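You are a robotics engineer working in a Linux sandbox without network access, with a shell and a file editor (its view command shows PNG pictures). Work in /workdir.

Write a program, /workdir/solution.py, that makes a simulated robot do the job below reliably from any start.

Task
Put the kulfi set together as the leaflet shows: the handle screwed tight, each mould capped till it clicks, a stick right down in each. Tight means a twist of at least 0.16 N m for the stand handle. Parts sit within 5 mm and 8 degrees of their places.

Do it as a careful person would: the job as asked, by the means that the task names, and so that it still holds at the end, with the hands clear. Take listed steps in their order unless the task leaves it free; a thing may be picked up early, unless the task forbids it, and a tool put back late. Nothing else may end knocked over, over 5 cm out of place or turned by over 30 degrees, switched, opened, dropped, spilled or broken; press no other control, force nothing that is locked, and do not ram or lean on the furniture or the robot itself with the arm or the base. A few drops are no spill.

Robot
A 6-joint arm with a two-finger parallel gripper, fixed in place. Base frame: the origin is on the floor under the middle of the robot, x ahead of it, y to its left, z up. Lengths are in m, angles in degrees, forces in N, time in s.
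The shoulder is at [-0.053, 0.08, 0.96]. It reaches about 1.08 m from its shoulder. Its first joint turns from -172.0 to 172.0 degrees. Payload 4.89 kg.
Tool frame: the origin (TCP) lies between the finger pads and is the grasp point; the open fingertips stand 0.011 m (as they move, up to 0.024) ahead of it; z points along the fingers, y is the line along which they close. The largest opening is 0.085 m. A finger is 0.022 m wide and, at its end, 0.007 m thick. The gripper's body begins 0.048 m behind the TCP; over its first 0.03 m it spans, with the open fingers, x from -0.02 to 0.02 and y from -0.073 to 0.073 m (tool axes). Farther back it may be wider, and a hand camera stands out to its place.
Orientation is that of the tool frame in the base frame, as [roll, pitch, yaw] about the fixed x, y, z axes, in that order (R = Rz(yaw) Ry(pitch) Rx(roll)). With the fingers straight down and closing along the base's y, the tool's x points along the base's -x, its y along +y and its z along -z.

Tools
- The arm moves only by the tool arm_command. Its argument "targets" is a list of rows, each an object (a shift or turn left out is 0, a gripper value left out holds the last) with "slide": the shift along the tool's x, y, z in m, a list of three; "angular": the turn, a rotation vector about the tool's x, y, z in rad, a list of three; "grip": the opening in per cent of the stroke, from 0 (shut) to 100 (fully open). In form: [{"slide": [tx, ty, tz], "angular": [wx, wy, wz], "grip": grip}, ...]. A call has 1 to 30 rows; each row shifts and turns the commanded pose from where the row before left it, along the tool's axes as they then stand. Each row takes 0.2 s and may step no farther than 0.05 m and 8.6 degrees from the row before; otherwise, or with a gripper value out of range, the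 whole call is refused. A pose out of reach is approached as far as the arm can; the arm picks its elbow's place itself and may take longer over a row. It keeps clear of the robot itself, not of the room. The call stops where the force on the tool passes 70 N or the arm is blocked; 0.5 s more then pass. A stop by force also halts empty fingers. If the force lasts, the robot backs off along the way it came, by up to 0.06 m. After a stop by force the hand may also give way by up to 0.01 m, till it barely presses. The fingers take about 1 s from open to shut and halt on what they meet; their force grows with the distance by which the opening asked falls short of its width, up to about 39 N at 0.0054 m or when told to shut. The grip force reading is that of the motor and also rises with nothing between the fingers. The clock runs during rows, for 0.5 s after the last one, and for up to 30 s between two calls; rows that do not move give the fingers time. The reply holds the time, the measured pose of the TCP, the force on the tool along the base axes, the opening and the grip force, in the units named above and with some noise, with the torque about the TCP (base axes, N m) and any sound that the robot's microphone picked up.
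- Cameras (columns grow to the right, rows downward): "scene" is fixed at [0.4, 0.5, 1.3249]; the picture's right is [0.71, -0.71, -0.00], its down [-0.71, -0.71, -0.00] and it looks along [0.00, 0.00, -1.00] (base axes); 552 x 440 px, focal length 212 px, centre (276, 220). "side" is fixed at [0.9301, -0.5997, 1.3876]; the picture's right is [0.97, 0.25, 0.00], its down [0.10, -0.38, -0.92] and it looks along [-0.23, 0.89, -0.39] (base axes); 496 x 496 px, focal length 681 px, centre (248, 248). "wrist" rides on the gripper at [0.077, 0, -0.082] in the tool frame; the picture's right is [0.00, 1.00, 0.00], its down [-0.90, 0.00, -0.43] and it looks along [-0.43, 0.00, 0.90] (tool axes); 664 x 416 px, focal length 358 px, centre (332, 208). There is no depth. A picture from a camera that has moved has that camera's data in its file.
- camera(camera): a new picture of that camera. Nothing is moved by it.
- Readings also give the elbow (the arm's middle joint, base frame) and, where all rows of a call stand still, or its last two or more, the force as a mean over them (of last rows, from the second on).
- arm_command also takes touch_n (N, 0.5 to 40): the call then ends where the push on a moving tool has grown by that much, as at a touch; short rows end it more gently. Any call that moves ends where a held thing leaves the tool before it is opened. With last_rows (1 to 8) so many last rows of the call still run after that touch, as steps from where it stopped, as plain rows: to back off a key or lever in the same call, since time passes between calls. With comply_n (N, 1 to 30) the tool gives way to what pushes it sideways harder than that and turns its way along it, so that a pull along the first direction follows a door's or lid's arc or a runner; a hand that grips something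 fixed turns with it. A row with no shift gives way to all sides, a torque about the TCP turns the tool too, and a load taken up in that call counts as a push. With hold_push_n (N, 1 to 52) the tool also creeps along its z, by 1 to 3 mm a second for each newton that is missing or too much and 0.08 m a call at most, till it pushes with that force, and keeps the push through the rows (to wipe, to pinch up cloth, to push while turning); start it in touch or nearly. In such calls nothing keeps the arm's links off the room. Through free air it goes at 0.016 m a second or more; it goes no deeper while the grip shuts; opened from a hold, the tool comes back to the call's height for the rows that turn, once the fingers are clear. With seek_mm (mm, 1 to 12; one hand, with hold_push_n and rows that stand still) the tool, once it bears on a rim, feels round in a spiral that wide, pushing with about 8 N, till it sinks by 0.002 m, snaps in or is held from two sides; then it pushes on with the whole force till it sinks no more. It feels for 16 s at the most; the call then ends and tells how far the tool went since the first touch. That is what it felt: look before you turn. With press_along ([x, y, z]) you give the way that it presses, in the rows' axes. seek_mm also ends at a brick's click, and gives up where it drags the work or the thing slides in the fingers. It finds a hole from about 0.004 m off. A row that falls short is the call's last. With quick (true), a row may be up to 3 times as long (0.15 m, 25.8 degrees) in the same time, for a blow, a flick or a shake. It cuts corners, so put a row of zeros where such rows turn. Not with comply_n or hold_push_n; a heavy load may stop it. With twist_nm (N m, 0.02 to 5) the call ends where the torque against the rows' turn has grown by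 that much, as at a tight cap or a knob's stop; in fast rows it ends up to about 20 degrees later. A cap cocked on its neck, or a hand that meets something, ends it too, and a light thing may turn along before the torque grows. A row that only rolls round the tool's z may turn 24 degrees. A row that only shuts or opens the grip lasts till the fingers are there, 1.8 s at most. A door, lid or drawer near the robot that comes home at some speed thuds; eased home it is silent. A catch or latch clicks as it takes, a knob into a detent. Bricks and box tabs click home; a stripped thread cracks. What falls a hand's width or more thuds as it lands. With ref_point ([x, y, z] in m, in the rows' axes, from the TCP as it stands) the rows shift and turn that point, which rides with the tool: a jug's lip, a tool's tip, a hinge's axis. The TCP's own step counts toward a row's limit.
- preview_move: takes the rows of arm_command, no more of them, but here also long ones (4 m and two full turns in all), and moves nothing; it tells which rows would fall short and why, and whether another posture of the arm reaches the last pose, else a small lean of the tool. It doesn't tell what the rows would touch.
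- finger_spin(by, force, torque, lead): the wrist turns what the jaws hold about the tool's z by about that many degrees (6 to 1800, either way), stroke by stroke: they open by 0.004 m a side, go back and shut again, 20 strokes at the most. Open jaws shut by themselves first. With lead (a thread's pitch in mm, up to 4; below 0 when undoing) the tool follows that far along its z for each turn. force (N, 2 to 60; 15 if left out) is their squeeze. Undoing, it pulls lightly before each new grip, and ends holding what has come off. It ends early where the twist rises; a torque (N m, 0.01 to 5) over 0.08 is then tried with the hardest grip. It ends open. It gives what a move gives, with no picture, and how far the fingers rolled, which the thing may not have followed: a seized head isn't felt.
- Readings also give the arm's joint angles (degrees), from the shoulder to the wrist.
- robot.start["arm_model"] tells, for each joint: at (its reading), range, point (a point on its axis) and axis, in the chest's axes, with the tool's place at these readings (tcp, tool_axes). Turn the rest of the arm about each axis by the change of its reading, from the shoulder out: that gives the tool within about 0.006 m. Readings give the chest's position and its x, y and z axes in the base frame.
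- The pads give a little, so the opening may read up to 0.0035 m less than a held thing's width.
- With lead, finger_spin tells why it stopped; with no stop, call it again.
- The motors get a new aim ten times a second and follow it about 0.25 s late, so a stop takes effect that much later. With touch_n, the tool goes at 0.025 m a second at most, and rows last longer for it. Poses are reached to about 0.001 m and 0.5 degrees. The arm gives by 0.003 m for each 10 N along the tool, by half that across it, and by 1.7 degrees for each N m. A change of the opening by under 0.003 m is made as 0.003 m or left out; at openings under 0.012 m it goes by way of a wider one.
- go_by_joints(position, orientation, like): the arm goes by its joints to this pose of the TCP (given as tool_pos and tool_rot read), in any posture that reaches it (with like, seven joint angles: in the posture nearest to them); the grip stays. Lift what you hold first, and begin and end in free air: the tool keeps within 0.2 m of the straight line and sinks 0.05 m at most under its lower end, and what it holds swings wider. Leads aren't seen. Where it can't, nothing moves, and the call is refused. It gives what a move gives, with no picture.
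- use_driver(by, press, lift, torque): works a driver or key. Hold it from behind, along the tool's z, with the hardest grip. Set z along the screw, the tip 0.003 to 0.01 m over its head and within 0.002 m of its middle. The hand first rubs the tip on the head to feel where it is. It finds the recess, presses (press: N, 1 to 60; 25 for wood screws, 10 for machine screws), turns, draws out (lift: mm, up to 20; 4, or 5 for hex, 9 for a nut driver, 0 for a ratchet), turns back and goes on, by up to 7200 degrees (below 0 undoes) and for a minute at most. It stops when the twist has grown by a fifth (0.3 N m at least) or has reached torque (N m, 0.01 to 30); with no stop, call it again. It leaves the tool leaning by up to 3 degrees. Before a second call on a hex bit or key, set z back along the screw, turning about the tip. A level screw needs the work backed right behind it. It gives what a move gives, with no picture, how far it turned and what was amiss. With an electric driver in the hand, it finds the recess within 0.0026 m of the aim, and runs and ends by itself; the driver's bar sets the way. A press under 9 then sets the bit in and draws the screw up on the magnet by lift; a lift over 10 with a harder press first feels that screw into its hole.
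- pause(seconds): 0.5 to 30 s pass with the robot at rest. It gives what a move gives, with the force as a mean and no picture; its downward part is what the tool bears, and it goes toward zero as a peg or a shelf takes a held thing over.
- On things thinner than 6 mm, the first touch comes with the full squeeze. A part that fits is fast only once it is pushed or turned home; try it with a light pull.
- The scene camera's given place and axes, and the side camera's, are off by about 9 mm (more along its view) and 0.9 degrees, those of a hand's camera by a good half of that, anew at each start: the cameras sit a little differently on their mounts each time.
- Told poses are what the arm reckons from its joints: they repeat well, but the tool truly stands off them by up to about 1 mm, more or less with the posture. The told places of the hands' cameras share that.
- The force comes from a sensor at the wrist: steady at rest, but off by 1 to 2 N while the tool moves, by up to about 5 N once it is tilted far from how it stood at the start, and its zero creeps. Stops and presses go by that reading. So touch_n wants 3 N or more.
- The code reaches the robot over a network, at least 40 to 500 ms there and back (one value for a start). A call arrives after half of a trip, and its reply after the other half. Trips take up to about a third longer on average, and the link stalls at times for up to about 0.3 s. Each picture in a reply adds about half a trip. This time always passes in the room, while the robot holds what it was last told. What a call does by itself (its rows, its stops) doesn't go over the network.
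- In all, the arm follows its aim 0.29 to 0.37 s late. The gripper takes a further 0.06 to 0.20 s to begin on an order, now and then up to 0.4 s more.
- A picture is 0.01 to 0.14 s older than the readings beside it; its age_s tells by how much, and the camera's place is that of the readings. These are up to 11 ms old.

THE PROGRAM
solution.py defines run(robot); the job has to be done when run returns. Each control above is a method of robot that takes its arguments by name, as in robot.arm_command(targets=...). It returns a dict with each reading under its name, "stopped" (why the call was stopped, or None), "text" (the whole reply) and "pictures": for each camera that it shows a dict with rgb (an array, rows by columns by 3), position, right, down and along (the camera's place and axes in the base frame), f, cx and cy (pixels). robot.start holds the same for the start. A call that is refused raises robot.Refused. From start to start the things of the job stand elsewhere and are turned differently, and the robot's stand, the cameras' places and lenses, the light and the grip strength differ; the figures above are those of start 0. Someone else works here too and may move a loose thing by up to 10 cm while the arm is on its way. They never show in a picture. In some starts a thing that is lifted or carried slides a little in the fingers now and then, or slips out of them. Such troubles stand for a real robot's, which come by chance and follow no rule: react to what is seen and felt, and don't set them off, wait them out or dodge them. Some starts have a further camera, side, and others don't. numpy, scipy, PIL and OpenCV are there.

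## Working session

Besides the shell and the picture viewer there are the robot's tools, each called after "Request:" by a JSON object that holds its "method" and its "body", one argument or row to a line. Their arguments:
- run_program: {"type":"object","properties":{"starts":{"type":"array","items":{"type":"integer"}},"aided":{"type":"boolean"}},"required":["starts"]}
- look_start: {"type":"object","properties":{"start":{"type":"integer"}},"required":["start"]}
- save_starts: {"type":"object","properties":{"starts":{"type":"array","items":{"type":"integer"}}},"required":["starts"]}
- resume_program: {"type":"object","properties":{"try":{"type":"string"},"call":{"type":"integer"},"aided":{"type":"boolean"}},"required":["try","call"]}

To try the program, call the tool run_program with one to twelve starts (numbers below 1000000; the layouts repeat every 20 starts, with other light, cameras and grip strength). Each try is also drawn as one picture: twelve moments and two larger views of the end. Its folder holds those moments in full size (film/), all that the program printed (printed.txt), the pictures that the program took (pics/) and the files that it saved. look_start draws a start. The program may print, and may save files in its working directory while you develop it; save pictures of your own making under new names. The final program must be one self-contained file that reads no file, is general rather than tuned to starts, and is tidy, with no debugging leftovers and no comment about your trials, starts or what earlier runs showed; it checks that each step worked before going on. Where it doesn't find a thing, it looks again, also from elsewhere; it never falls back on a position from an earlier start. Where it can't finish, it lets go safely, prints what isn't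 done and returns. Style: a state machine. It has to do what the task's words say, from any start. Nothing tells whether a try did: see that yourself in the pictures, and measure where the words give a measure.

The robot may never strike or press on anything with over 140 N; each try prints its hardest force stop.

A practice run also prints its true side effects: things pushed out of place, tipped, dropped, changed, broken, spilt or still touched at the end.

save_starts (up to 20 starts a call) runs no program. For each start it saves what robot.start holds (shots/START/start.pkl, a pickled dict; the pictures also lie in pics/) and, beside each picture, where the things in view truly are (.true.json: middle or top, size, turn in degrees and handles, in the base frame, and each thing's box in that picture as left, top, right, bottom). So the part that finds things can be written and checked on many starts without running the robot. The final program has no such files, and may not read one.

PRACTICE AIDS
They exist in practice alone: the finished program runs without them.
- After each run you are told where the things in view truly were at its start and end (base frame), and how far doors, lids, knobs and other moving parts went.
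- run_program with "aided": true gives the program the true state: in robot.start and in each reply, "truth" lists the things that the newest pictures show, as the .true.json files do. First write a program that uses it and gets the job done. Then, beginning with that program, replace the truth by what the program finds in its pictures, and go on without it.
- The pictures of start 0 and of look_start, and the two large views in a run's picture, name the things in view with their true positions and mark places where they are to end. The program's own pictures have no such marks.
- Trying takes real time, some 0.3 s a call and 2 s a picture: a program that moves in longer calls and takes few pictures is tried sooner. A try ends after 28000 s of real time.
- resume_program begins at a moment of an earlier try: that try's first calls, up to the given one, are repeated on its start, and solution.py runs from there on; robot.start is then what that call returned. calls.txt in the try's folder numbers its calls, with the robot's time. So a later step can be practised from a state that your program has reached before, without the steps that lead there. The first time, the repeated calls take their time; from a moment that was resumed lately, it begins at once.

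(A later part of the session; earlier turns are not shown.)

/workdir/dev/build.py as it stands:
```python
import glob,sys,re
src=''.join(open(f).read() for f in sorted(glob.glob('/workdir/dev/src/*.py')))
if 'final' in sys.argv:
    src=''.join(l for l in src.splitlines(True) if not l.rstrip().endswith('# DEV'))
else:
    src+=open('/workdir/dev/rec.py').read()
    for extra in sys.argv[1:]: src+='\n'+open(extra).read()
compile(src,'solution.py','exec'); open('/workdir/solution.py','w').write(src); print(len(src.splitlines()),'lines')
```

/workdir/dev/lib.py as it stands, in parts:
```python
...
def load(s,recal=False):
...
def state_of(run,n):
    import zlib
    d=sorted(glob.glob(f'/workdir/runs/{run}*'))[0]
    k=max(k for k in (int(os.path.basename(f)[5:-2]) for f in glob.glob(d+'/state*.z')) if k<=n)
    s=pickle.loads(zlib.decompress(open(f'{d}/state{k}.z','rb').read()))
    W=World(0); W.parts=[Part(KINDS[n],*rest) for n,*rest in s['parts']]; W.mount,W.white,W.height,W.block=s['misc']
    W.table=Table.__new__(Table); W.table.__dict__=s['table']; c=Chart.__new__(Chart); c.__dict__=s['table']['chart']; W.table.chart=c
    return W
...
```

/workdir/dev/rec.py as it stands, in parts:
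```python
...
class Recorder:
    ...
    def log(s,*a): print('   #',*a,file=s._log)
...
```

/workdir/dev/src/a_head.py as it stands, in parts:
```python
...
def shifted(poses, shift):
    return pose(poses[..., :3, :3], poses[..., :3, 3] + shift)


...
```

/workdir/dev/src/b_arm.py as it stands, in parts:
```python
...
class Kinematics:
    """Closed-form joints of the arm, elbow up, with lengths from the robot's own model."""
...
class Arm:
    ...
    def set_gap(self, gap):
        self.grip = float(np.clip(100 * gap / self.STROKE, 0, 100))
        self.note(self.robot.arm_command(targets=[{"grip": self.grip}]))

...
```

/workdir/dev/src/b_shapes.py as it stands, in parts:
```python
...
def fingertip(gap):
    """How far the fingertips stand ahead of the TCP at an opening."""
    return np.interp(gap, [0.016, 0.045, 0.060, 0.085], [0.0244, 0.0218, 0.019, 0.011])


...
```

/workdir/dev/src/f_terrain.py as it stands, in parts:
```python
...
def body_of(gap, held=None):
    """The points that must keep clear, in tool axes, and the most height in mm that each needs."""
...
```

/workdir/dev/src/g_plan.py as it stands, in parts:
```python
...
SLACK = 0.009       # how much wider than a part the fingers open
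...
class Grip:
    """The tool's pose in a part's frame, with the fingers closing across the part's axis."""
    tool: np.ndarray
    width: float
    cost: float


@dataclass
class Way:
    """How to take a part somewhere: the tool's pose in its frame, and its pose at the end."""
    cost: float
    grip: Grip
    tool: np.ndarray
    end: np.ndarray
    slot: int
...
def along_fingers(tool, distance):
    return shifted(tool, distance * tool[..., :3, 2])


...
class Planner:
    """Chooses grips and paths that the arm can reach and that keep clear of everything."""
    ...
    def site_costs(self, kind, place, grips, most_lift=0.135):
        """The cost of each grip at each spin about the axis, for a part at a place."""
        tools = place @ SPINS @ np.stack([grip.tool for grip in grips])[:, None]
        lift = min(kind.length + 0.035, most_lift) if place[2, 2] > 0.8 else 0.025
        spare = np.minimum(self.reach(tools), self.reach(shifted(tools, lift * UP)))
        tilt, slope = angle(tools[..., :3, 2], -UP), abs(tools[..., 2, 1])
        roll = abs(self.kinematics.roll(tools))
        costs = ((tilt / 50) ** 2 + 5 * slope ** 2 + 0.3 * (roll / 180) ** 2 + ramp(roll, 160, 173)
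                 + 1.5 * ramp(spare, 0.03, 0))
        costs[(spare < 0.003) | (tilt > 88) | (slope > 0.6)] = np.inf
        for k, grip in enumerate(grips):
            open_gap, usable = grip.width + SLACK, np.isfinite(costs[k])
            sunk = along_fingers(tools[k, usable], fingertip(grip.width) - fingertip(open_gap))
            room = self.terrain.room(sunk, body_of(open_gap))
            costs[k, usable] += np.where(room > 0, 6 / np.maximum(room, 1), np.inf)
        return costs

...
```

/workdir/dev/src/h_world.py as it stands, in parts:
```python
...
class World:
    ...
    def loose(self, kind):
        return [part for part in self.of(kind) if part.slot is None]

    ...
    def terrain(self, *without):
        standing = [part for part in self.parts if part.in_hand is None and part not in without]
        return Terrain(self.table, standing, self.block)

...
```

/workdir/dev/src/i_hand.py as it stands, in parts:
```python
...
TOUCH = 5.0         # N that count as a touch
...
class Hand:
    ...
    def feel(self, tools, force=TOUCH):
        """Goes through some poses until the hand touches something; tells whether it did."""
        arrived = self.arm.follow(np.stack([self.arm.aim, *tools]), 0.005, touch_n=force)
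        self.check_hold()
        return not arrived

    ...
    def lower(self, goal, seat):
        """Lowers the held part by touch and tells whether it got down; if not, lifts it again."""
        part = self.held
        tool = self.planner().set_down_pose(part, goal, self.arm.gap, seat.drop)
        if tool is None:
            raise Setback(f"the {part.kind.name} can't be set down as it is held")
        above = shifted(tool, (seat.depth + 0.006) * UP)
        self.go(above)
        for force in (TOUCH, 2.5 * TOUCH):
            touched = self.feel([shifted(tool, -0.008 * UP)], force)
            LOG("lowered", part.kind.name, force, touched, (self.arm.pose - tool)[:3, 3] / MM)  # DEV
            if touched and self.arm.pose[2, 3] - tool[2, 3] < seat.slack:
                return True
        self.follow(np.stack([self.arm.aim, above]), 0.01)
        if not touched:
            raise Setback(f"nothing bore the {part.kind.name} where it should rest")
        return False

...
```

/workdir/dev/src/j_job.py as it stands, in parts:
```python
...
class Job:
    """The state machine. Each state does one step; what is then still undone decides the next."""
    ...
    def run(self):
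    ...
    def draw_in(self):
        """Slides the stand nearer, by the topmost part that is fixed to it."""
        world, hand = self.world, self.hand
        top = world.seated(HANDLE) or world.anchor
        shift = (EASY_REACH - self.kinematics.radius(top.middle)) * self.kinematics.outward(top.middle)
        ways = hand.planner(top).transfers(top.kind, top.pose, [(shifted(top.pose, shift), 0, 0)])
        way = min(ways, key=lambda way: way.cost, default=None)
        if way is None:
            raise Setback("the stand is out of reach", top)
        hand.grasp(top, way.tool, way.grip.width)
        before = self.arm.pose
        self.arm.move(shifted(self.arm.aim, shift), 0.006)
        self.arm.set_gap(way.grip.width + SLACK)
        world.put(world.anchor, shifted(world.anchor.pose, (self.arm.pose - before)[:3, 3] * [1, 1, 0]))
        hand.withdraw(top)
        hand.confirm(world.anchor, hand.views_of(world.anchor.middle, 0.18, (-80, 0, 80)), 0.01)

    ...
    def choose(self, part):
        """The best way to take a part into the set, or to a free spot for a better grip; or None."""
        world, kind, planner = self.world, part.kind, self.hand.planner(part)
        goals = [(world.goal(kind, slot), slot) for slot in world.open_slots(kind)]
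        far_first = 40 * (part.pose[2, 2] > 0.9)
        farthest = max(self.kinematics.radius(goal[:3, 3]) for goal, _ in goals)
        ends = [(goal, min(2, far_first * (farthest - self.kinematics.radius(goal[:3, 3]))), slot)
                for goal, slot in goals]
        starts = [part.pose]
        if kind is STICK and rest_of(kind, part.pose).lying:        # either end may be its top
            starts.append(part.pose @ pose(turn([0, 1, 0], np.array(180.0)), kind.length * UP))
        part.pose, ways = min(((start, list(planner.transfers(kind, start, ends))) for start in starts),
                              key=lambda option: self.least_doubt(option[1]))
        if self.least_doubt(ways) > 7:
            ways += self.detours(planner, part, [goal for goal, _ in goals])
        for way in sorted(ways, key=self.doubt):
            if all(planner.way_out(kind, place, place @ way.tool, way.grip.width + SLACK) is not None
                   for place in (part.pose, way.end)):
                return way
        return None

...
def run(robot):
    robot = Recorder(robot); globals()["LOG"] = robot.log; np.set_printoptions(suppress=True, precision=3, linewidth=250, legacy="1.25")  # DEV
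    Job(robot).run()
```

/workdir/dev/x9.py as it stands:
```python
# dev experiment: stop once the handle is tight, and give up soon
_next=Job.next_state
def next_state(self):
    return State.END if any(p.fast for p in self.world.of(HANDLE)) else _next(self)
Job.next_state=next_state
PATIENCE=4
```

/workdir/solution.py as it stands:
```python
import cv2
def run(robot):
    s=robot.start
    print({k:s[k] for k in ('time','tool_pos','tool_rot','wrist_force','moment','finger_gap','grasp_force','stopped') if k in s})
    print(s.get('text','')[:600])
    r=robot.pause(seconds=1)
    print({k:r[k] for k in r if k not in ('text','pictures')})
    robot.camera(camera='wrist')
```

Request:
{"method": "resume_program", "body": {
  "try": "044_start61008",
  "call": 85
}}

```text
start 61008: the program ran to its end; ended at 178 s after 2 calls; force stops 0; side effects: kulfi plate is still touched; picture: runs/046_start61008/film.png
truly, at the start (base frame, m): kulfi stand middle [0.51, 0.789, 0.796], turned -23.0 degrees; mould plate middle [0.095, 0.976, 0.782], turned 148.0 degrees; kulfi mould middle [0.651, 0.444, 0.805], turned -50.0 degrees; bamboo stick middle [0.246, 0.824, 0.83], turned -36.0 degrees; kulfi mould middle [0.706, 0.49, 0.805], turned -50.0 degrees; bamboo stick middle [0.27, 0.857, 0.83], turned -36.0 degrees; kulfi mould middle [0.773, 0.517, 0.805], turned 0.0 degrees; bamboo stick middle [0.293, 0.889, 0.83], turned -36.0 degrees; kulfi mould middle [0.683, 0.36, 0.805], turned -111.0 degrees; bamboo stick middle [0.277, 0.802, 0.83], turned -36.0 degrees; kulfi mould middle [0.756, 0.419, 0.805], turned -71.0 degrees; bamboo stick middle [0.301, 0.834, 0.83], turned -36.0 degrees; kulfi mould middle [0.819, 0.469, 0.805], turned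 34.0 degrees; bamboo stick middle [0.324, 0.867, 0.83], turned -36.0 degrees; stand handle middle [0.307, 0.942, 0.781], turned -151.0 degrees; mould cap middle [0.556, 0.559, 0.779], turned -50.0 degrees
truly, at the end (base frame, m): kulfi stand middle [0.49, 0.75, 0.796], turned -24.0 degrees; mould plate middle [0.49, 0.751, 0.826], turned 97.0 degrees; kulfi mould middle [0.651, 0.444, 0.805], turned -50.0 degrees; bamboo stick middle [0.246, 0.824, 0.83], turned -36.0 degrees; kulfi mould middle [0.706, 0.49, 0.805], turned -50.0 degrees; bamboo stick middle [0.27, 0.857, 0.83], turned -36.0 degrees; kulfi mould middle [0.773, 0.517, 0.805], turned 0.0 degrees; bamboo stick middle [0.293, 0.889, 0.83], turned -36.0 degrees; kulfi mould middle [0.683, 0.36, 0.805], turned -111.0 degrees; bamboo stick middle [0.277, 0.802, 0.83], turned -36.0 degrees; kulfi mould middle [0.756, 0.419, 0.805], turned -71.0 degrees; bamboo stick middle [0.301, 0.834, 0.83], turned -36.0 degrees; kulfi mould middle [0.819, 0.469, 0.805], turned 34.0 degrees; bamboo stick middle [0.324, 0.867, 0.83], turned -36.0 degrees; stand handle middle [0.304, 0.946, 0.781], turned 127.0 degrees; mould cap middle [0.556, 0.559, 0.779], turned -50.0 degrees
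{'time': 175.9, 'tool_pos': [0.4829, 0.7444, 0.8468], 'tool_rot': [179.7, 25.1, -137.4], 'wrist_force': [-0.5, -0.6, -1.2], 'moment': [0.03, -0.06, 0.03], 'finger_gap': 0.0332, 'grasp_force': 43.9, 'stopped': "stopped in row 7: the force on the tool changed by as much as was asked; the commanded pose now lies on the row's line, as far along as the tool got"}
time: 175.9
tool_pos: [0.4829, 0.7444, 0.8468]
tool_rot: [179.7, 25.1, -137.4]
wrist_force: [-0.5, -0.6, -1.2]
moment: [0.03, -0.06, 0.03]
finger_gap: 0.0332
grasp_force: 43.9
joint angles: [52.5, 49.8, 0.0, 72.5, 147.2, 93.8, 8.9]
elbow: [0.252, 0.262, 1.234]
joints allow a turn about the tool's z of: [160.0, -180.0]
chest position: [0.0, 0.0, 0.96]
chest axes: [[1.0, 0.0, 0.0], [0.0, 1.0, 0.0], [0.0, 0.0, 1.0]]
stopped in row 7: the force on the tool changed by as much as was asked; the commanded pose now lies on the row's line, as far along as the tool got
{'stopped': None, 'time': 177.7, 'tool_pos': [0.4827, 0.7445, 0.8469], 'tool_rot': [179.7, 25.1, -137.4], 'wrist_force': [-0.3, -0.5, -1.3], 'mean force': [-0.12, -0.53, -1.32], 'moment': [0.03, -0.06, 0.05], 'finger_gap': 0.0332, 'grasp_force': 43.9, 'joint angles': [52.5, 49.8, 0.0, 72.6, 147.3, 93.9, 8.9], 'elbow': [0.252, 0.262, 1.234], 'chest position': [0.0, 0.0, 0.96], 'chest axes': [[1.0, 0.0, 0.0], [0.0, 1.0, 0.0], [0.0, 0.0, 1.0]]}
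```

Request:
{"method": "resume_program", "body": {
  "try": "044_start61008",
  "call": 86
}}

```text
start 61008: the program ran to its end; ended at 180 s after 2 calls; force stops 0; side effects: kulfi plate is still touched; picture: runs/047_start61008/film.png
truly, at the start (base frame, m): kulfi stand middle [0.51, 0.789, 0.796], turned -23.0 degrees; mould plate middle [0.095, 0.976, 0.782], turned 148.0 degrees; kulfi mould middle [0.651, 0.444, 0.805], turned -50.0 degrees; bamboo stick middle [0.246, 0.824, 0.83], turned -36.0 degrees; kulfi mould middle [0.706, 0.49, 0.805], turned -50.0 degrees; bamboo stick middle [0.27, 0.857, 0.83], turned -36.0 degrees; kulfi mould middle [0.773, 0.517, 0.805], turned 0.0 degrees; bamboo stick middle [0.293, 0.889, 0.83], turned -36.0 degrees; kulfi mould middle [0.683, 0.36, 0.805], turned -111.0 degrees; bamboo stick middle [0.277, 0.802, 0.83], turned -36.0 degrees; kulfi mould middle [0.756, 0.419, 0.805], turned -71.0 degrees; bamboo stick middle [0.301, 0.834, 0.83], turned -36.0 degrees; kulfi mould middle [0.819, 0.469, 0.805], turned 34.0 degrees; bamboo stick middle [0.324, 0.867, 0.83], turned -36.0 degrees; stand handle middle [0.307, 0.942, 0.781], turned -151.0 degrees; mould cap middle [0.556, 0.559, 0.779], turned -50.0 degrees
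truly, at the end (base frame, m): kulfi stand middle [0.49, 0.75, 0.796], turned -24.0 degrees; mould plate middle [0.489, 0.75, 0.811], turned 97.0 degrees; kulfi mould middle [0.651, 0.444, 0.805], turned -50.0 degrees; bamboo stick middle [0.246, 0.824, 0.83], turned -36.0 degrees; kulfi mould middle [0.706, 0.49, 0.805], turned -50.0 degrees; bamboo stick middle [0.27, 0.857, 0.83], turned -36.0 degrees; kulfi mould middle [0.773, 0.517, 0.805], turned 0.0 degrees; bamboo stick middle [0.293, 0.889, 0.83], turned -36.0 degrees; kulfi mould middle [0.683, 0.36, 0.805], turned -111.0 degrees; bamboo stick middle [0.277, 0.802, 0.83], turned -36.0 degrees; kulfi mould middle [0.756, 0.419, 0.805], turned -71.0 degrees; bamboo stick middle [0.301, 0.834, 0.83], turned -36.0 degrees; kulfi mould middle [0.819, 0.469, 0.805], turned 34.0 degrees; bamboo stick middle [0.324, 0.867, 0.83], turned -36.0 degrees; stand handle middle [0.304, 0.946, 0.781], turned 127.0 degrees; mould cap middle [0.556, 0.559, 0.779], turned -50.0 degrees
{'time': 178.0, 'tool_pos': [0.4822, 0.7439, 0.8318], 'tool_rot': [-179.9, 25.5, -137.2], 'wrist_force': [-2.2, -3.0, 10.6], 'moment': [0.16, 0.02, 0.12], 'finger_gap': 0.0332, 'grasp_force': 43.9, 'stopped': None}
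time: 178.0
tool_pos: [0.4822, 0.7439, 0.8318]
tool_rot: [-179.9, 25.5, -137.2]
wrist_force: [-2.2, -3.0, 10.6]
moment: [0.16, 0.02, 0.12]
finger_gap: 0.0332
grasp_force: 43.9
joint angles: [52.6, 51.0, 0.0, 73.2, 149.4, 94.3, 8.9]
elbow: [0.255, 0.267, 1.228]
joints allow a turn about the tool's z of: [160.0, -180.0]
chest position: [-0.0002, -0.0003, 0.96]
chest axes: [[1.0, 0.0, 0.0002], [0.0, 1.0, 0.0003], [-0.0002, -0.0003, 1.0]]
{'stopped': None, 'time': 179.8, 'tool_pos': [0.4822, 0.7439, 0.8318], 'tool_rot': [-179.9, 25.6, -137.2], 'wrist_force': [-1.5, -1.9, 10.3], 'mean force': [-0.81, -2.43, 10.0], 'moment': [0.02, -0.2, 0.03], 'finger_gap': 0.0332, 'grasp_force': 43.3, 'joint angles': [52.6, 51.0, 0.0, 73.2, 149.4, 94.3, 8.9], 'elbow': [0.255, 0.267, 1.228], 'chest position': [-0.0002, -0.0003, 0.96], 'chest axes': [[1.0, 0.0, 0.0002], [0.0, 1.0, 0.0003], [-0.0002, -0.0003, 1.0]]}
```

```bash
cd /workdir/dev; nproc; cat ed.py; cat > e64.py <<'E'
def sub(f,a,b,n=1):
    s=open('src/'+f).read(); assert s.count(a)==n,(f,a,s.count(a)); open('src/'+f,'w').write(s.replace(a,b))
sub('g_plan.py','''    width: float
    cost: float


@dataclass
class Way''','''    width: float
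    cost: float

    @property
    def opening(self):
        """The fingers' opening on the way in and out; those that hook or press stay shut."""
        return self.width + SLACK if self.width else 0.0


@dataclass
class Way''')
sub('g_plan.py','''            open_gap, usable = grip.width + SLACK, np.isfinite(costs[k])
            sunk = along_fingers(tools[k, usable], fingertip(grip.width) - fingertip(open_gap))
            room = self.terrain.room(sunk, body_of(open_gap))
''','''            usable = np.isfinite(costs[k])
            sunk = along_fingers(tools[k, usable], fingertip(grip.width) - fingertip(grip.opening))
            room = self.terrain.room(sunk, body_of(grip.opening))
''')
sub('j_job.py','place @ way.tool, way.grip.width + SLACK) is not None','place @ way.tool, way.grip.opening) is not None')
sub('j_job.py','self.arm.set_gap(way.grip.width + SLACK)','self.arm.set_gap(way.grip.opening)')
sub('i_hand.py','''        for force in (TOUCH, 2.5 * TOUCH):
            touched = self.feel([shifted(tool, -0.008 * UP)], force)
''','''        for force, give in ((TOUCH, 0.008), (2.5 * TOUCH, 0.014)):      # the arm gives under the push
            touched = self.feel([shifted(tool, -give * UP)], force)
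''')
E
python e64.py; python build.py final
cat > t59.py <<'E'
"handle planning on saved states, with jitter"
from lib import *
import types,re,multiprocessing as mp
def job_of(W,K):
    J=Job.__new__(Job); J.world=W; J.kinematics=K; J.tried=collections.Counter()
    J.hand=types.SimpleNamespace(planner=lambda *w: Planner(K,W.terrain(*w))); return J
def first(d,word):
    n=0
    for l in open(d+'/log.txt'):
        m=re.match(r'(\d+) ',l)
        if m: n=int(m.group(1))
        if 'STATE '+word in l: return n
def one(a):
    d,seed=a; run=os.path.basename(d); s=int(run.split('start')[1].split('_')[0]); n=first(d,'HANDLE')
    if n is None: return None
    cv2.setNumThreads(1)
    K=Kinematics(pickle.load(open(f'/workdir/shots/{s%20}/start.pkl','rb')))
    W=state_of(run,n); L=W.loose(HANDLE)
    if not L: return None
    h=L[0]; r=np.random.default_rng(seed+s)
    h.pose=shifted(h.pose,[*r.normal(0,0.002,2),-0.0015])
    t=time.time(); w=job_of(W,K).choose(h)
    return s%20,run,None if w is None else (round(w.cost,1),w.slot,w.grip.width),round(time.time()-t)
if __name__=='__main__':
    D=[d for d in sorted(glob.glob('/workdir/runs/0[234]*')) if int(os.path.basename(d)[:3])>=27 and glob.glob(d+'/state*.z') and int(os.path.basename(d)[:3]) not in (35,36,37,38,39)]
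    with mp.Pool(int(sys.argv[1])) as p:
        for r in sorted((r for r in p.map(one,[(d,0) for d in D],1) if r),key=lambda r:r[:2]): print(r)
E
OMP_NUM_THREADS=1 OPENBLAS_NUM_THREADS=1 timeout 560 python t59.py $(nproc)
```

```text
2
class Ed:
    def __init__(s,name):
        import glob; s.p=glob.glob(f'/workdir/dev/src/*{name}.py')[0]; s.t=open(s.p).read()
    def rep(s,a,b,n=1):
        assert s.t.count(a)>=1 and (n is None or s.t.count(a)==n),(s.p,s.t.count(a),a[:70]); s.t=s.t.replace(a,b); return s
    def cut(s,a,b,new):
        i=s.t.index(a); j=s.t.index(b,i+1) if b else len(s.t); s.t=s.t[:i]+new+s.t[j:]; return s
    def __enter__(s): return s
    def __exit__(s,e,*a):
        if e is None: open(s.p,'w').write(s.t)
2059 lines
(0, '029_start400', (np.float64(5.8), 0, 0.0096), 1)
(0, '041_start520', (np.float64(5.1), 0, 0.0096), 3)
(1, '027_start401', (np.float64(12.0), None, 0.027600000000000003), 29)
(2, '029_start402', (np.float64(2.7), 0, 0.027600000000000003), 1)
(2, '040_start502', (np.float64(2.7), 0, 0.027600000000000003), 1)
(3, '027_start403', (np.float64(4.5), 0, 0.0096), 1)
(3, '041_start523', (np.float64(2.9), 0, 0.0096), 1)
(4, '029_start404', (np.float64(0.8), 0, 0.027600000000000003), 2)
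(4, '042_start544', (np.float64(0.8), 0, 0.027600000000000003), 2)
(5, '029_start405', (np.float64(3.4), 0, 0.027600000000000003), 1)
(6, '029_start406', (np.float64(4.3), 0, 0.0096), 1)
(7, '027_start407', (np.float64(5.2), 0, 0.0096), 1)
(7, '040_start507', (np.float64(4.9), 0, 0.0096), 1)
(8, '030_start408', (np.float64(20.0), None, 0.0), 25)
(8, '032_start428', (np.float64(16.2), None, 0.027600000000000003), 28)
(8, '041_start528', (np.float64(16.2), None, 0.027600000000000003), 28)
(8, '045_start61008', (np.float64(20.4), None, 0.0), 27)
(9, '027_start409', (np.float64(2.8), 0, 0.0096), 1)
(9, '042_start549', (np.float64(2.8), 0, 0.0096), 1)
(10, '028_start410', (np.float64(3.6), 0, 0.0096), 1)
(11, '028_start411', (np.float64(4.6), 0, 0.0096), 1)
(11, '040_start511', (np.float64(7.7), None, 0.0096), 45)
(12, '028_start412', (np.float64(8.2), None, 0.027600000000000003), 37)
(12, '041_start532', (np.float64(8.2), None, 0.027600000000000003), 35)
(13, '030_start413', (np.float64(9.7), None, 0.0), 32)
(14, '027_start414', (np.float64(9.5), None, 0.0216), 26)
(15, '028_start415', (np.float64(3.8), 0, 0.0096), 1)
(16, '028_start416', (np.float64(10.0), None, 0.0216), 36)
(16, '032_start436', (np.float64(10.8), None, 0.0), 32)
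(17, '030_start417', (np.float64(3.6), 0, 0.0096), 1)
(17, '041_start537', (np.float64(2.9), 0, 0.0096), 1)
(18, '030_start418', (np.float64(8.4), None, 0.0216), 42)
(19, '030_start419', (np.float64(4.3), 0, 0.0096), 1)
```

```bash
cd /workdir; grep -H "# way handle" runs/*/log.txt | grep "width 0.0 " | cut -c1-200; for r in 030_start413 028_start416 032_start436; do echo $r; grep "# way handle\|SETBACK.*handle" runs/$r/log.txt | cut -c1-200; done
```

```text
runs/015_start138/log.txt:   # way handle [0.31  0.735 0.78 ] cost 8.964931515012198 slot None width 0.0 pitch 80.00000000000001 tilts [19.4169497957505, 19.4169497957505]
runs/015_start148/log.txt:   # way handle [0.304 0.947 0.781] cost 19.798407899190707 slot None width 0.0 pitch 120.00000000000001 tilts [33.34929540894534, 33.34929540894534]
runs/015_start153/log.txt:   # way handle [0.249 0.8   0.781] cost 10.091779802035118 slot None width 0.0 pitch 90.00000000000001 tilts [18.104475176368105, 18.104475176368105]
runs/025_start308/log.txt:   # way handle [0.305 0.946 0.78 ] cost 19.774466944928243 slot None width 0.0 pitch 120.00000000000001 tilts [33.26477235100864, 33.26477235100864]
runs/030_start413/log.txt:   # way handle [0.25  0.802 0.781] cost 9.489437687268273 slot None width 0.0 pitch 90.00000000000001 tilts [18.071398871133823, 18.071398871133823]
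030_start413
   # way handle [0.25  0.802 0.781] cost 9.489437687268273 slot None width 0.0 pitch 90.00000000000001 tilts [18.071398871133823, 18.071398871133823]
   # way handle [0.26  0.785 0.778] cost 8.261947240790361 slot None width 0.0216 pitch 85.0 tilts [11.88107462596098, 2.9999999999999227]
   # way handle [0.657 0.6   0.772] cost 2.7332814819110363 slot 0 width 0.0096 pitch 45.00000000000001 tilts [42.89577004926213, 45.00000000000001]
028_start416
   # way handle [0.43  0.79  0.779] cost 10.6847997763234 slot None width 0.0216 pitch 115.00000000000003 tilts [27.846755682907705, 26.999999999999996]
   # way handle [0.497 0.514 0.77 ] cost 2.720497108888658 slot 0 width 0.0096 pitch 45.0 tilts [42.23249703274812, 45.0]
032_start436
   # way handle [0.429 0.79  0.78 ] cost 11.472290693299849 slot None width 0.0216 pitch 115.0 tilts [27.933535037893172, 26.999999999999996]
   # way handle [0.426 0.623 0.771] cost 2.7684890164946587 slot 0 width 0.0096 pitch 54.99999999999998 tilts [31.952753721505825, 54.999999999999986]
```

```bash
cd /workdir/dev; sed -i 's/^PATIENCE=4$//' x9.py; python build.py x9.py
```

```text
2129 lines
```

Request:
{"method": "run_program", "body": {
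  "starts": [61008,568,588,576,573]
}}

```text
start 61008: the program ran to its end; ended at 533 s after 177 calls; force stops 0; side effects: none; picture: runs/048_start61008/film.png
truly, at the start (base frame, m): kulfi stand middle [0.51, 0.789, 0.796], turned -23.0 degrees; mould plate middle [0.095, 0.976, 0.782], turned 148.0 degrees; kulfi mould middle [0.651, 0.444, 0.805], turned -50.0 degrees; bamboo stick middle [0.246, 0.824, 0.83], turned -36.0 degrees; kulfi mould middle [0.706, 0.49, 0.805], turned -50.0 degrees; bamboo stick middle [0.27, 0.857, 0.83], turned -36.0 degrees; kulfi mould middle [0.773, 0.517, 0.805], turned 0.0 degrees; bamboo stick middle [0.293, 0.889, 0.83], turned -36.0 degrees; kulfi mould middle [0.683, 0.36, 0.805], turned -111.0 degrees; bamboo stick middle [0.277, 0.802, 0.83], turned -36.0 degrees; kulfi mould middle [0.756, 0.419, 0.805], turned -71.0 degrees; bamboo stick middle [0.301, 0.834, 0.83], turned -36.0 degrees; kulfi mould middle [0.819, 0.469, 0.805], turned 34.0 degrees; bamboo stick middle [0.324, 0.867, 0.83], turned -36.0 degrees; stand handle middle [0.307, 0.942, 0.781], turned -151.0 degrees; mould cap middle [0.556, 0.559, 0.779], turned -50.0 degrees
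truly, at the end (base frame, m): kulfi stand middle [0.49, 0.75, 0.796], turned -25.0 degrees; mould plate middle [0.491, 0.75, 0.811], turned 96.0 degrees; kulfi mould middle [0.651, 0.444, 0.805], turned -50.0 degrees; bamboo stick middle [0.246, 0.824, 0.83], turned -36.0 degrees; kulfi mould middle [0.706, 0.49, 0.805], turned -50.0 degrees; bamboo stick middle [0.27, 0.857, 0.83], turned -36.0 degrees; kulfi mould middle [0.773, 0.517, 0.805], turned 0.0 degrees; bamboo stick middle [0.293, 0.889, 0.83], turned -36.0 degrees; kulfi mould middle [0.683, 0.36, 0.805], turned -111.0 degrees; bamboo stick middle [0.277, 0.802, 0.83], turned -36.0 degrees; kulfi mould middle [0.756, 0.419, 0.805], turned -71.0 degrees; bamboo stick middle [0.301, 0.834, 0.83], turned -36.0 degrees; kulfi mould middle [0.819, 0.469, 0.805], turned 34.0 degrees; bamboo stick middle [0.324, 0.867, 0.83], turned -36.0 degrees; stand handle middle [0.49, 0.75, 0.87], turned -71.0 degrees; mould cap middle [0.556, 0.559, 0.779], turned -50.0 degrees
Not done: mould, cap, stick, check

start 568: the program ran to its end; ended at 525 s after 177 calls; force stops 0; side effects: none; picture: runs/048_start568/film.png
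truly, at the start (base frame, m): kulfi stand middle [0.509, 0.789, 0.796], turned -23.0 degrees; mould plate middle [0.094, 0.976, 0.782], turned 148.0 degrees; kulfi mould middle [0.651, 0.445, 0.805], turned -50.0 degrees; bamboo stick middle [0.246, 0.824, 0.83], turned -36.0 degrees; kulfi mould middle [0.706, 0.491, 0.805], turned -50.0 degrees; bamboo stick middle [0.269, 0.857, 0.83], turned -36.0 degrees; kulfi mould middle [0.773, 0.518, 0.805], turned 0.0 degrees; bamboo stick middle [0.293, 0.889, 0.83], turned -36.0 degrees; kulfi mould middle [0.683, 0.36, 0.805], turned -111.0 degrees; bamboo stick middle [0.277, 0.802, 0.83], turned -36.0 degrees; kulfi mould middle [0.756, 0.419, 0.805], turned -71.0 degrees; bamboo stick middle [0.3, 0.835, 0.83], turned -36.0 degrees; kulfi mould middle [0.818, 0.469, 0.805], turned 34.0 degrees; bamboo stick middle [0.324, 0.867, 0.83], turned -36.0 degrees; stand handle middle [0.306, 0.942, 0.781], turned -151.0 degrees; mould cap middle [0.556, 0.559, 0.779], turned -50.0 degrees
truly, at the end (base frame, m): kulfi stand middle [0.49, 0.753, 0.796], turned -26.0 degrees; mould plate middle [0.49, 0.753, 0.811], turned 94.0 degrees; kulfi mould middle [0.651, 0.445, 0.805], turned -50.0 degrees; bamboo stick middle [0.246, 0.824, 0.83], turned -36.0 degrees; kulfi mould middle [0.706, 0.491, 0.805], turned -50.0 degrees; bamboo stick middle [0.269, 0.857, 0.83], turned -36.0 degrees; kulfi mould middle [0.773, 0.518, 0.805], turned 0.0 degrees; bamboo stick middle [0.293, 0.889, 0.83], turned -36.0 degrees; kulfi mould middle [0.683, 0.36, 0.805], turned -111.0 degrees; bamboo stick middle [0.277, 0.802, 0.83], turned -36.0 degrees; kulfi mould middle [0.756, 0.419, 0.805], turned -71.0 degrees; bamboo stick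 middle [0.3, 0.835, 0.83], turned -36.0 degrees; kulfi mould middle [0.818, 0.469, 0.805], turned 34.0 degrees; bamboo stick middle [0.324, 0.867, 0.83], turned -36.0 degrees; stand handle middle [0.49, 0.753, 0.87], turned -66.0 degrees; mould cap middle [0.556, 0.559, 0.779], turned -50.0 degrees
Not done: mould, cap, stick, check

start 588: the program ran to its end; ended at 714 s after 242 calls; force stops 0; side effects: none; picture: runs/048_start588/film.png
truly, at the start (base frame, m): kulfi stand middle [0.51, 0.789, 0.796], turned -23.0 degrees; mould plate middle [0.095, 0.976, 0.782], turned 148.0 degrees; kulfi mould middle [0.651, 0.444, 0.805], turned -50.0 degrees; bamboo stick middle [0.246, 0.824, 0.83], turned -36.0 degrees; kulfi mould middle [0.706, 0.49, 0.805], turned -50.0 degrees; bamboo stick middle [0.27, 0.857, 0.83], turned -36.0 degrees; kulfi mould middle [0.773, 0.517, 0.805], turned 0.0 degrees; bamboo stick middle [0.293, 0.889, 0.83], turned -36.0 degrees; kulfi mould middle [0.683, 0.36, 0.805], turned -111.0 degrees; bamboo stick middle [0.277, 0.802, 0.83], turned -36.0 degrees; kulfi mould middle [0.756, 0.419, 0.805], turned -71.0 degrees; bamboo stick middle [0.301, 0.834, 0.83], turned -36.0 degrees; kulfi mould middle [0.819, 0.469, 0.805], turned 34.0 degrees; bamboo stick middle [0.324, 0.867, 0.83], turned -36.0 degrees; stand handle middle [0.307, 0.942, 0.781], turned -151.0 degrees; mould cap middle [0.556, 0.559, 0.779], turned -50.0 degrees
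truly, at the end (base frame, m): kulfi stand middle [0.49, 0.752, 0.796], turned -26.0 degrees; mould plate middle [0.49, 0.752, 0.811], turned 94.0 degrees; kulfi mould middle [0.651, 0.444, 0.805], turned -50.0 degrees; bamboo stick middle [0.246, 0.824, 0.83], turned -36.0 degrees; kulfi mould middle [0.706, 0.49, 0.805], turned -50.0 degrees; bamboo stick middle [0.27, 0.857, 0.83], turned -36.0 degrees; kulfi mould middle [0.773, 0.517, 0.805], turned 0.0 degrees; bamboo stick middle [0.293, 0.889, 0.83], turned -36.0 degrees; kulfi mould middle [0.683, 0.36, 0.805], turned -111.0 degrees; bamboo stick middle [0.277, 0.802, 0.83], turned -36.0 degrees; kulfi mould middle [0.756, 0.419, 0.805], turned -71.0 degrees; bamboo stick middle [0.301, 0.834, 0.83], turned -36.0 degrees; kulfi mould middle [0.819, 0.469, 0.805], turned 34.0 degrees; bamboo stick middle [0.324, 0.867, 0.83], turned -36.0 degrees; stand handle middle [0.49, 0.752, 0.87], turned -128.0 degrees; mould cap middle [0.556, 0.559, 0.779], turned -50.0 degrees
Not done: mould, cap, stick, check

start 576: the program ran to its end; ended at 372 s after 127 calls; force stops 0; side effects: none; picture: runs/048_start576/film.png
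truly, at the start (base frame, m): kulfi stand middle [0.584, 0.679, 0.796], turned -32.0 degrees; mould plate middle [0.312, 0.904, 0.787], turned -59.0 degrees; kulfi mould middle [0.749, 0.312, 0.805], turned -46.0 degrees; bamboo stick middle [0.337, 0.707, 0.83], turned -47.0 degrees; kulfi mould middle [0.801, 0.363, 0.805], turned -46.0 degrees; bamboo stick middle [0.367, 0.734, 0.83], turned -47.0 degrees; kulfi mould middle [0.852, 0.413, 0.805], turned -46.0 degrees; bamboo stick middle [0.396, 0.761, 0.83], turned -47.0 degrees; kulfi mould middle [0.779, 0.248, 0.805], turned 161.0 degrees; bamboo stick middle [0.363, 0.679, 0.83], turned -47.0 degrees; kulfi mould middle [0.858, 0.321, 0.805], turned -149.0 degrees; bamboo stick middle [0.392, 0.706, 0.83], turned -47.0 degrees; kulfi mould middle [0.904, 0.36, 0.805], turned -46.0 degrees; bamboo stick middle [0.422, 0.734, 0.83], turned -47.0 degrees; stand handle middle [0.432, 0.794, 0.781], turned -29.0 degrees; mould cap middle [0.591, 0.431, 0.776], turned 11.0 degrees
truly, at the end (base frame, m): kulfi stand middle [0.585, 0.679, 0.796], turned -32.0 degrees; mould plate middle [0.585, 0.679, 0.811], turned -92.0 degrees; kulfi mould middle [0.749, 0.312, 0.805], turned -46.0 degrees; bamboo stick middle [0.339, 0.708, 0.83], turned -47.0 degrees; kulfi mould middle [0.801, 0.363, 0.805], turned -46.0 degrees; bamboo stick middle [0.368, 0.736, 0.83], turned -47.0 degrees; kulfi mould middle [0.852, 0.413, 0.805], turned -46.0 degrees; bamboo stick middle [0.397, 0.763, 0.83], turned -47.0 degrees; kulfi mould middle [0.779, 0.248, 0.805], turned 161.0 degrees; bamboo stick middle [0.365, 0.681, 0.83], turned -47.0 degrees; kulfi mould middle [0.858, 0.321, 0.805], turned -149.0 degrees; bamboo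 stick middle [0.394, 0.708, 0.83], turned -47.0 degrees; kulfi mould middle [0.904, 0.36, 0.805], turned -46.0 degrees; bamboo stick middle [0.423, 0.736, 0.83], turned -47.0 degrees; stand handle middle [0.585, 0.679, 0.87], turned -68.0 degrees; mould cap middle [0.591, 0.431, 0.776], turned 11.0 degrees
Not done: mould, cap, stick, check

start 573: the program ran to its end; ended at 544 s after 213 calls; force stops 0; side effects: none; picture: runs/048_start573/film.png
truly, at the start (base frame, m): kulfi stand middle [0.407, 0.657, 0.796], turned -142.0 degrees; mould plate middle [0.031, 0.909, 0.782], turned -135.0 degrees; kulfi mould middle [0.555, 0.361, 0.805], turned -45.0 degrees; bamboo stick middle [0.151, 0.735, 0.83], turned -49.0 degrees; kulfi mould middle [0.606, 0.412, 0.805], turned -45.0 degrees; bamboo stick middle [0.181, 0.761, 0.83], turned -49.0 degrees; kulfi mould middle [0.66, 0.478, 0.805], turned 80.0 degrees; bamboo stick middle [0.211, 0.787, 0.83], turned -49.0 degrees; kulfi mould middle [0.59, 0.285, 0.805], turned -158.0 degrees; bamboo stick middle [0.176, 0.706, 0.83], turned -49.0 degrees; kulfi mould middle [0.658, 0.36, 0.805], turned -45.0 degrees; bamboo stick middle [0.206, 0.732, 0.83], turned -49.0 degrees; kulfi mould middle [0.698, 0.422, 0.805], turned -139.0 degrees; bamboo stick middle [0.236, 0.759, 0.83], turned -49.0 degrees; stand handle middle [0.251, 0.803, 0.781], turned -51.0 degrees; mould cap middle [0.433, 0.436, 0.779], turned 133.0 degrees
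truly, at the end (base frame, m): kulfi stand middle [0.408, 0.657, 0.796], turned -141.0 degrees; mould plate middle [0.408, 0.657, 0.811], turned 158.0 degrees; kulfi mould middle [0.555, 0.361, 0.805], turned -45.0 degrees; bamboo stick middle [0.151, 0.735, 0.83], turned -49.0 degrees; kulfi mould middle [0.606, 0.412, 0.805], turned -45.0 degrees; bamboo stick middle [0.181, 0.761, 0.83], turned -49.0 degrees; kulfi mould middle [0.66, 0.478, 0.805], turned 80.0 degrees; bamboo stick middle [0.211, 0.787, 0.83], turned -49.0 degrees; kulfi mould middle [0.59, 0.285, 0.805], turned -158.0 degrees; bamboo stick middle [0.176, 0.706, 0.83], turned -49.0 degrees; kulfi mould middle [0.658, 0.36, 0.805], turned -45.0 degrees; bamboo stick middle [0.206, 0.732, 0.83], turned -49.0 degrees; kulfi mould middle [0.698, 0.422, 0.805], turned -139.0 degrees; bamboo stick middle [0.236, 0.759, 0.83], turned -49.0 degrees; stand handle middle [0.408, 0.657, 0.87], turned -150.0 degrees; mould cap middle [0.433, 0.436, 0.779], turned 133.0 degrees
Not done: mould, cap, stick, check
```

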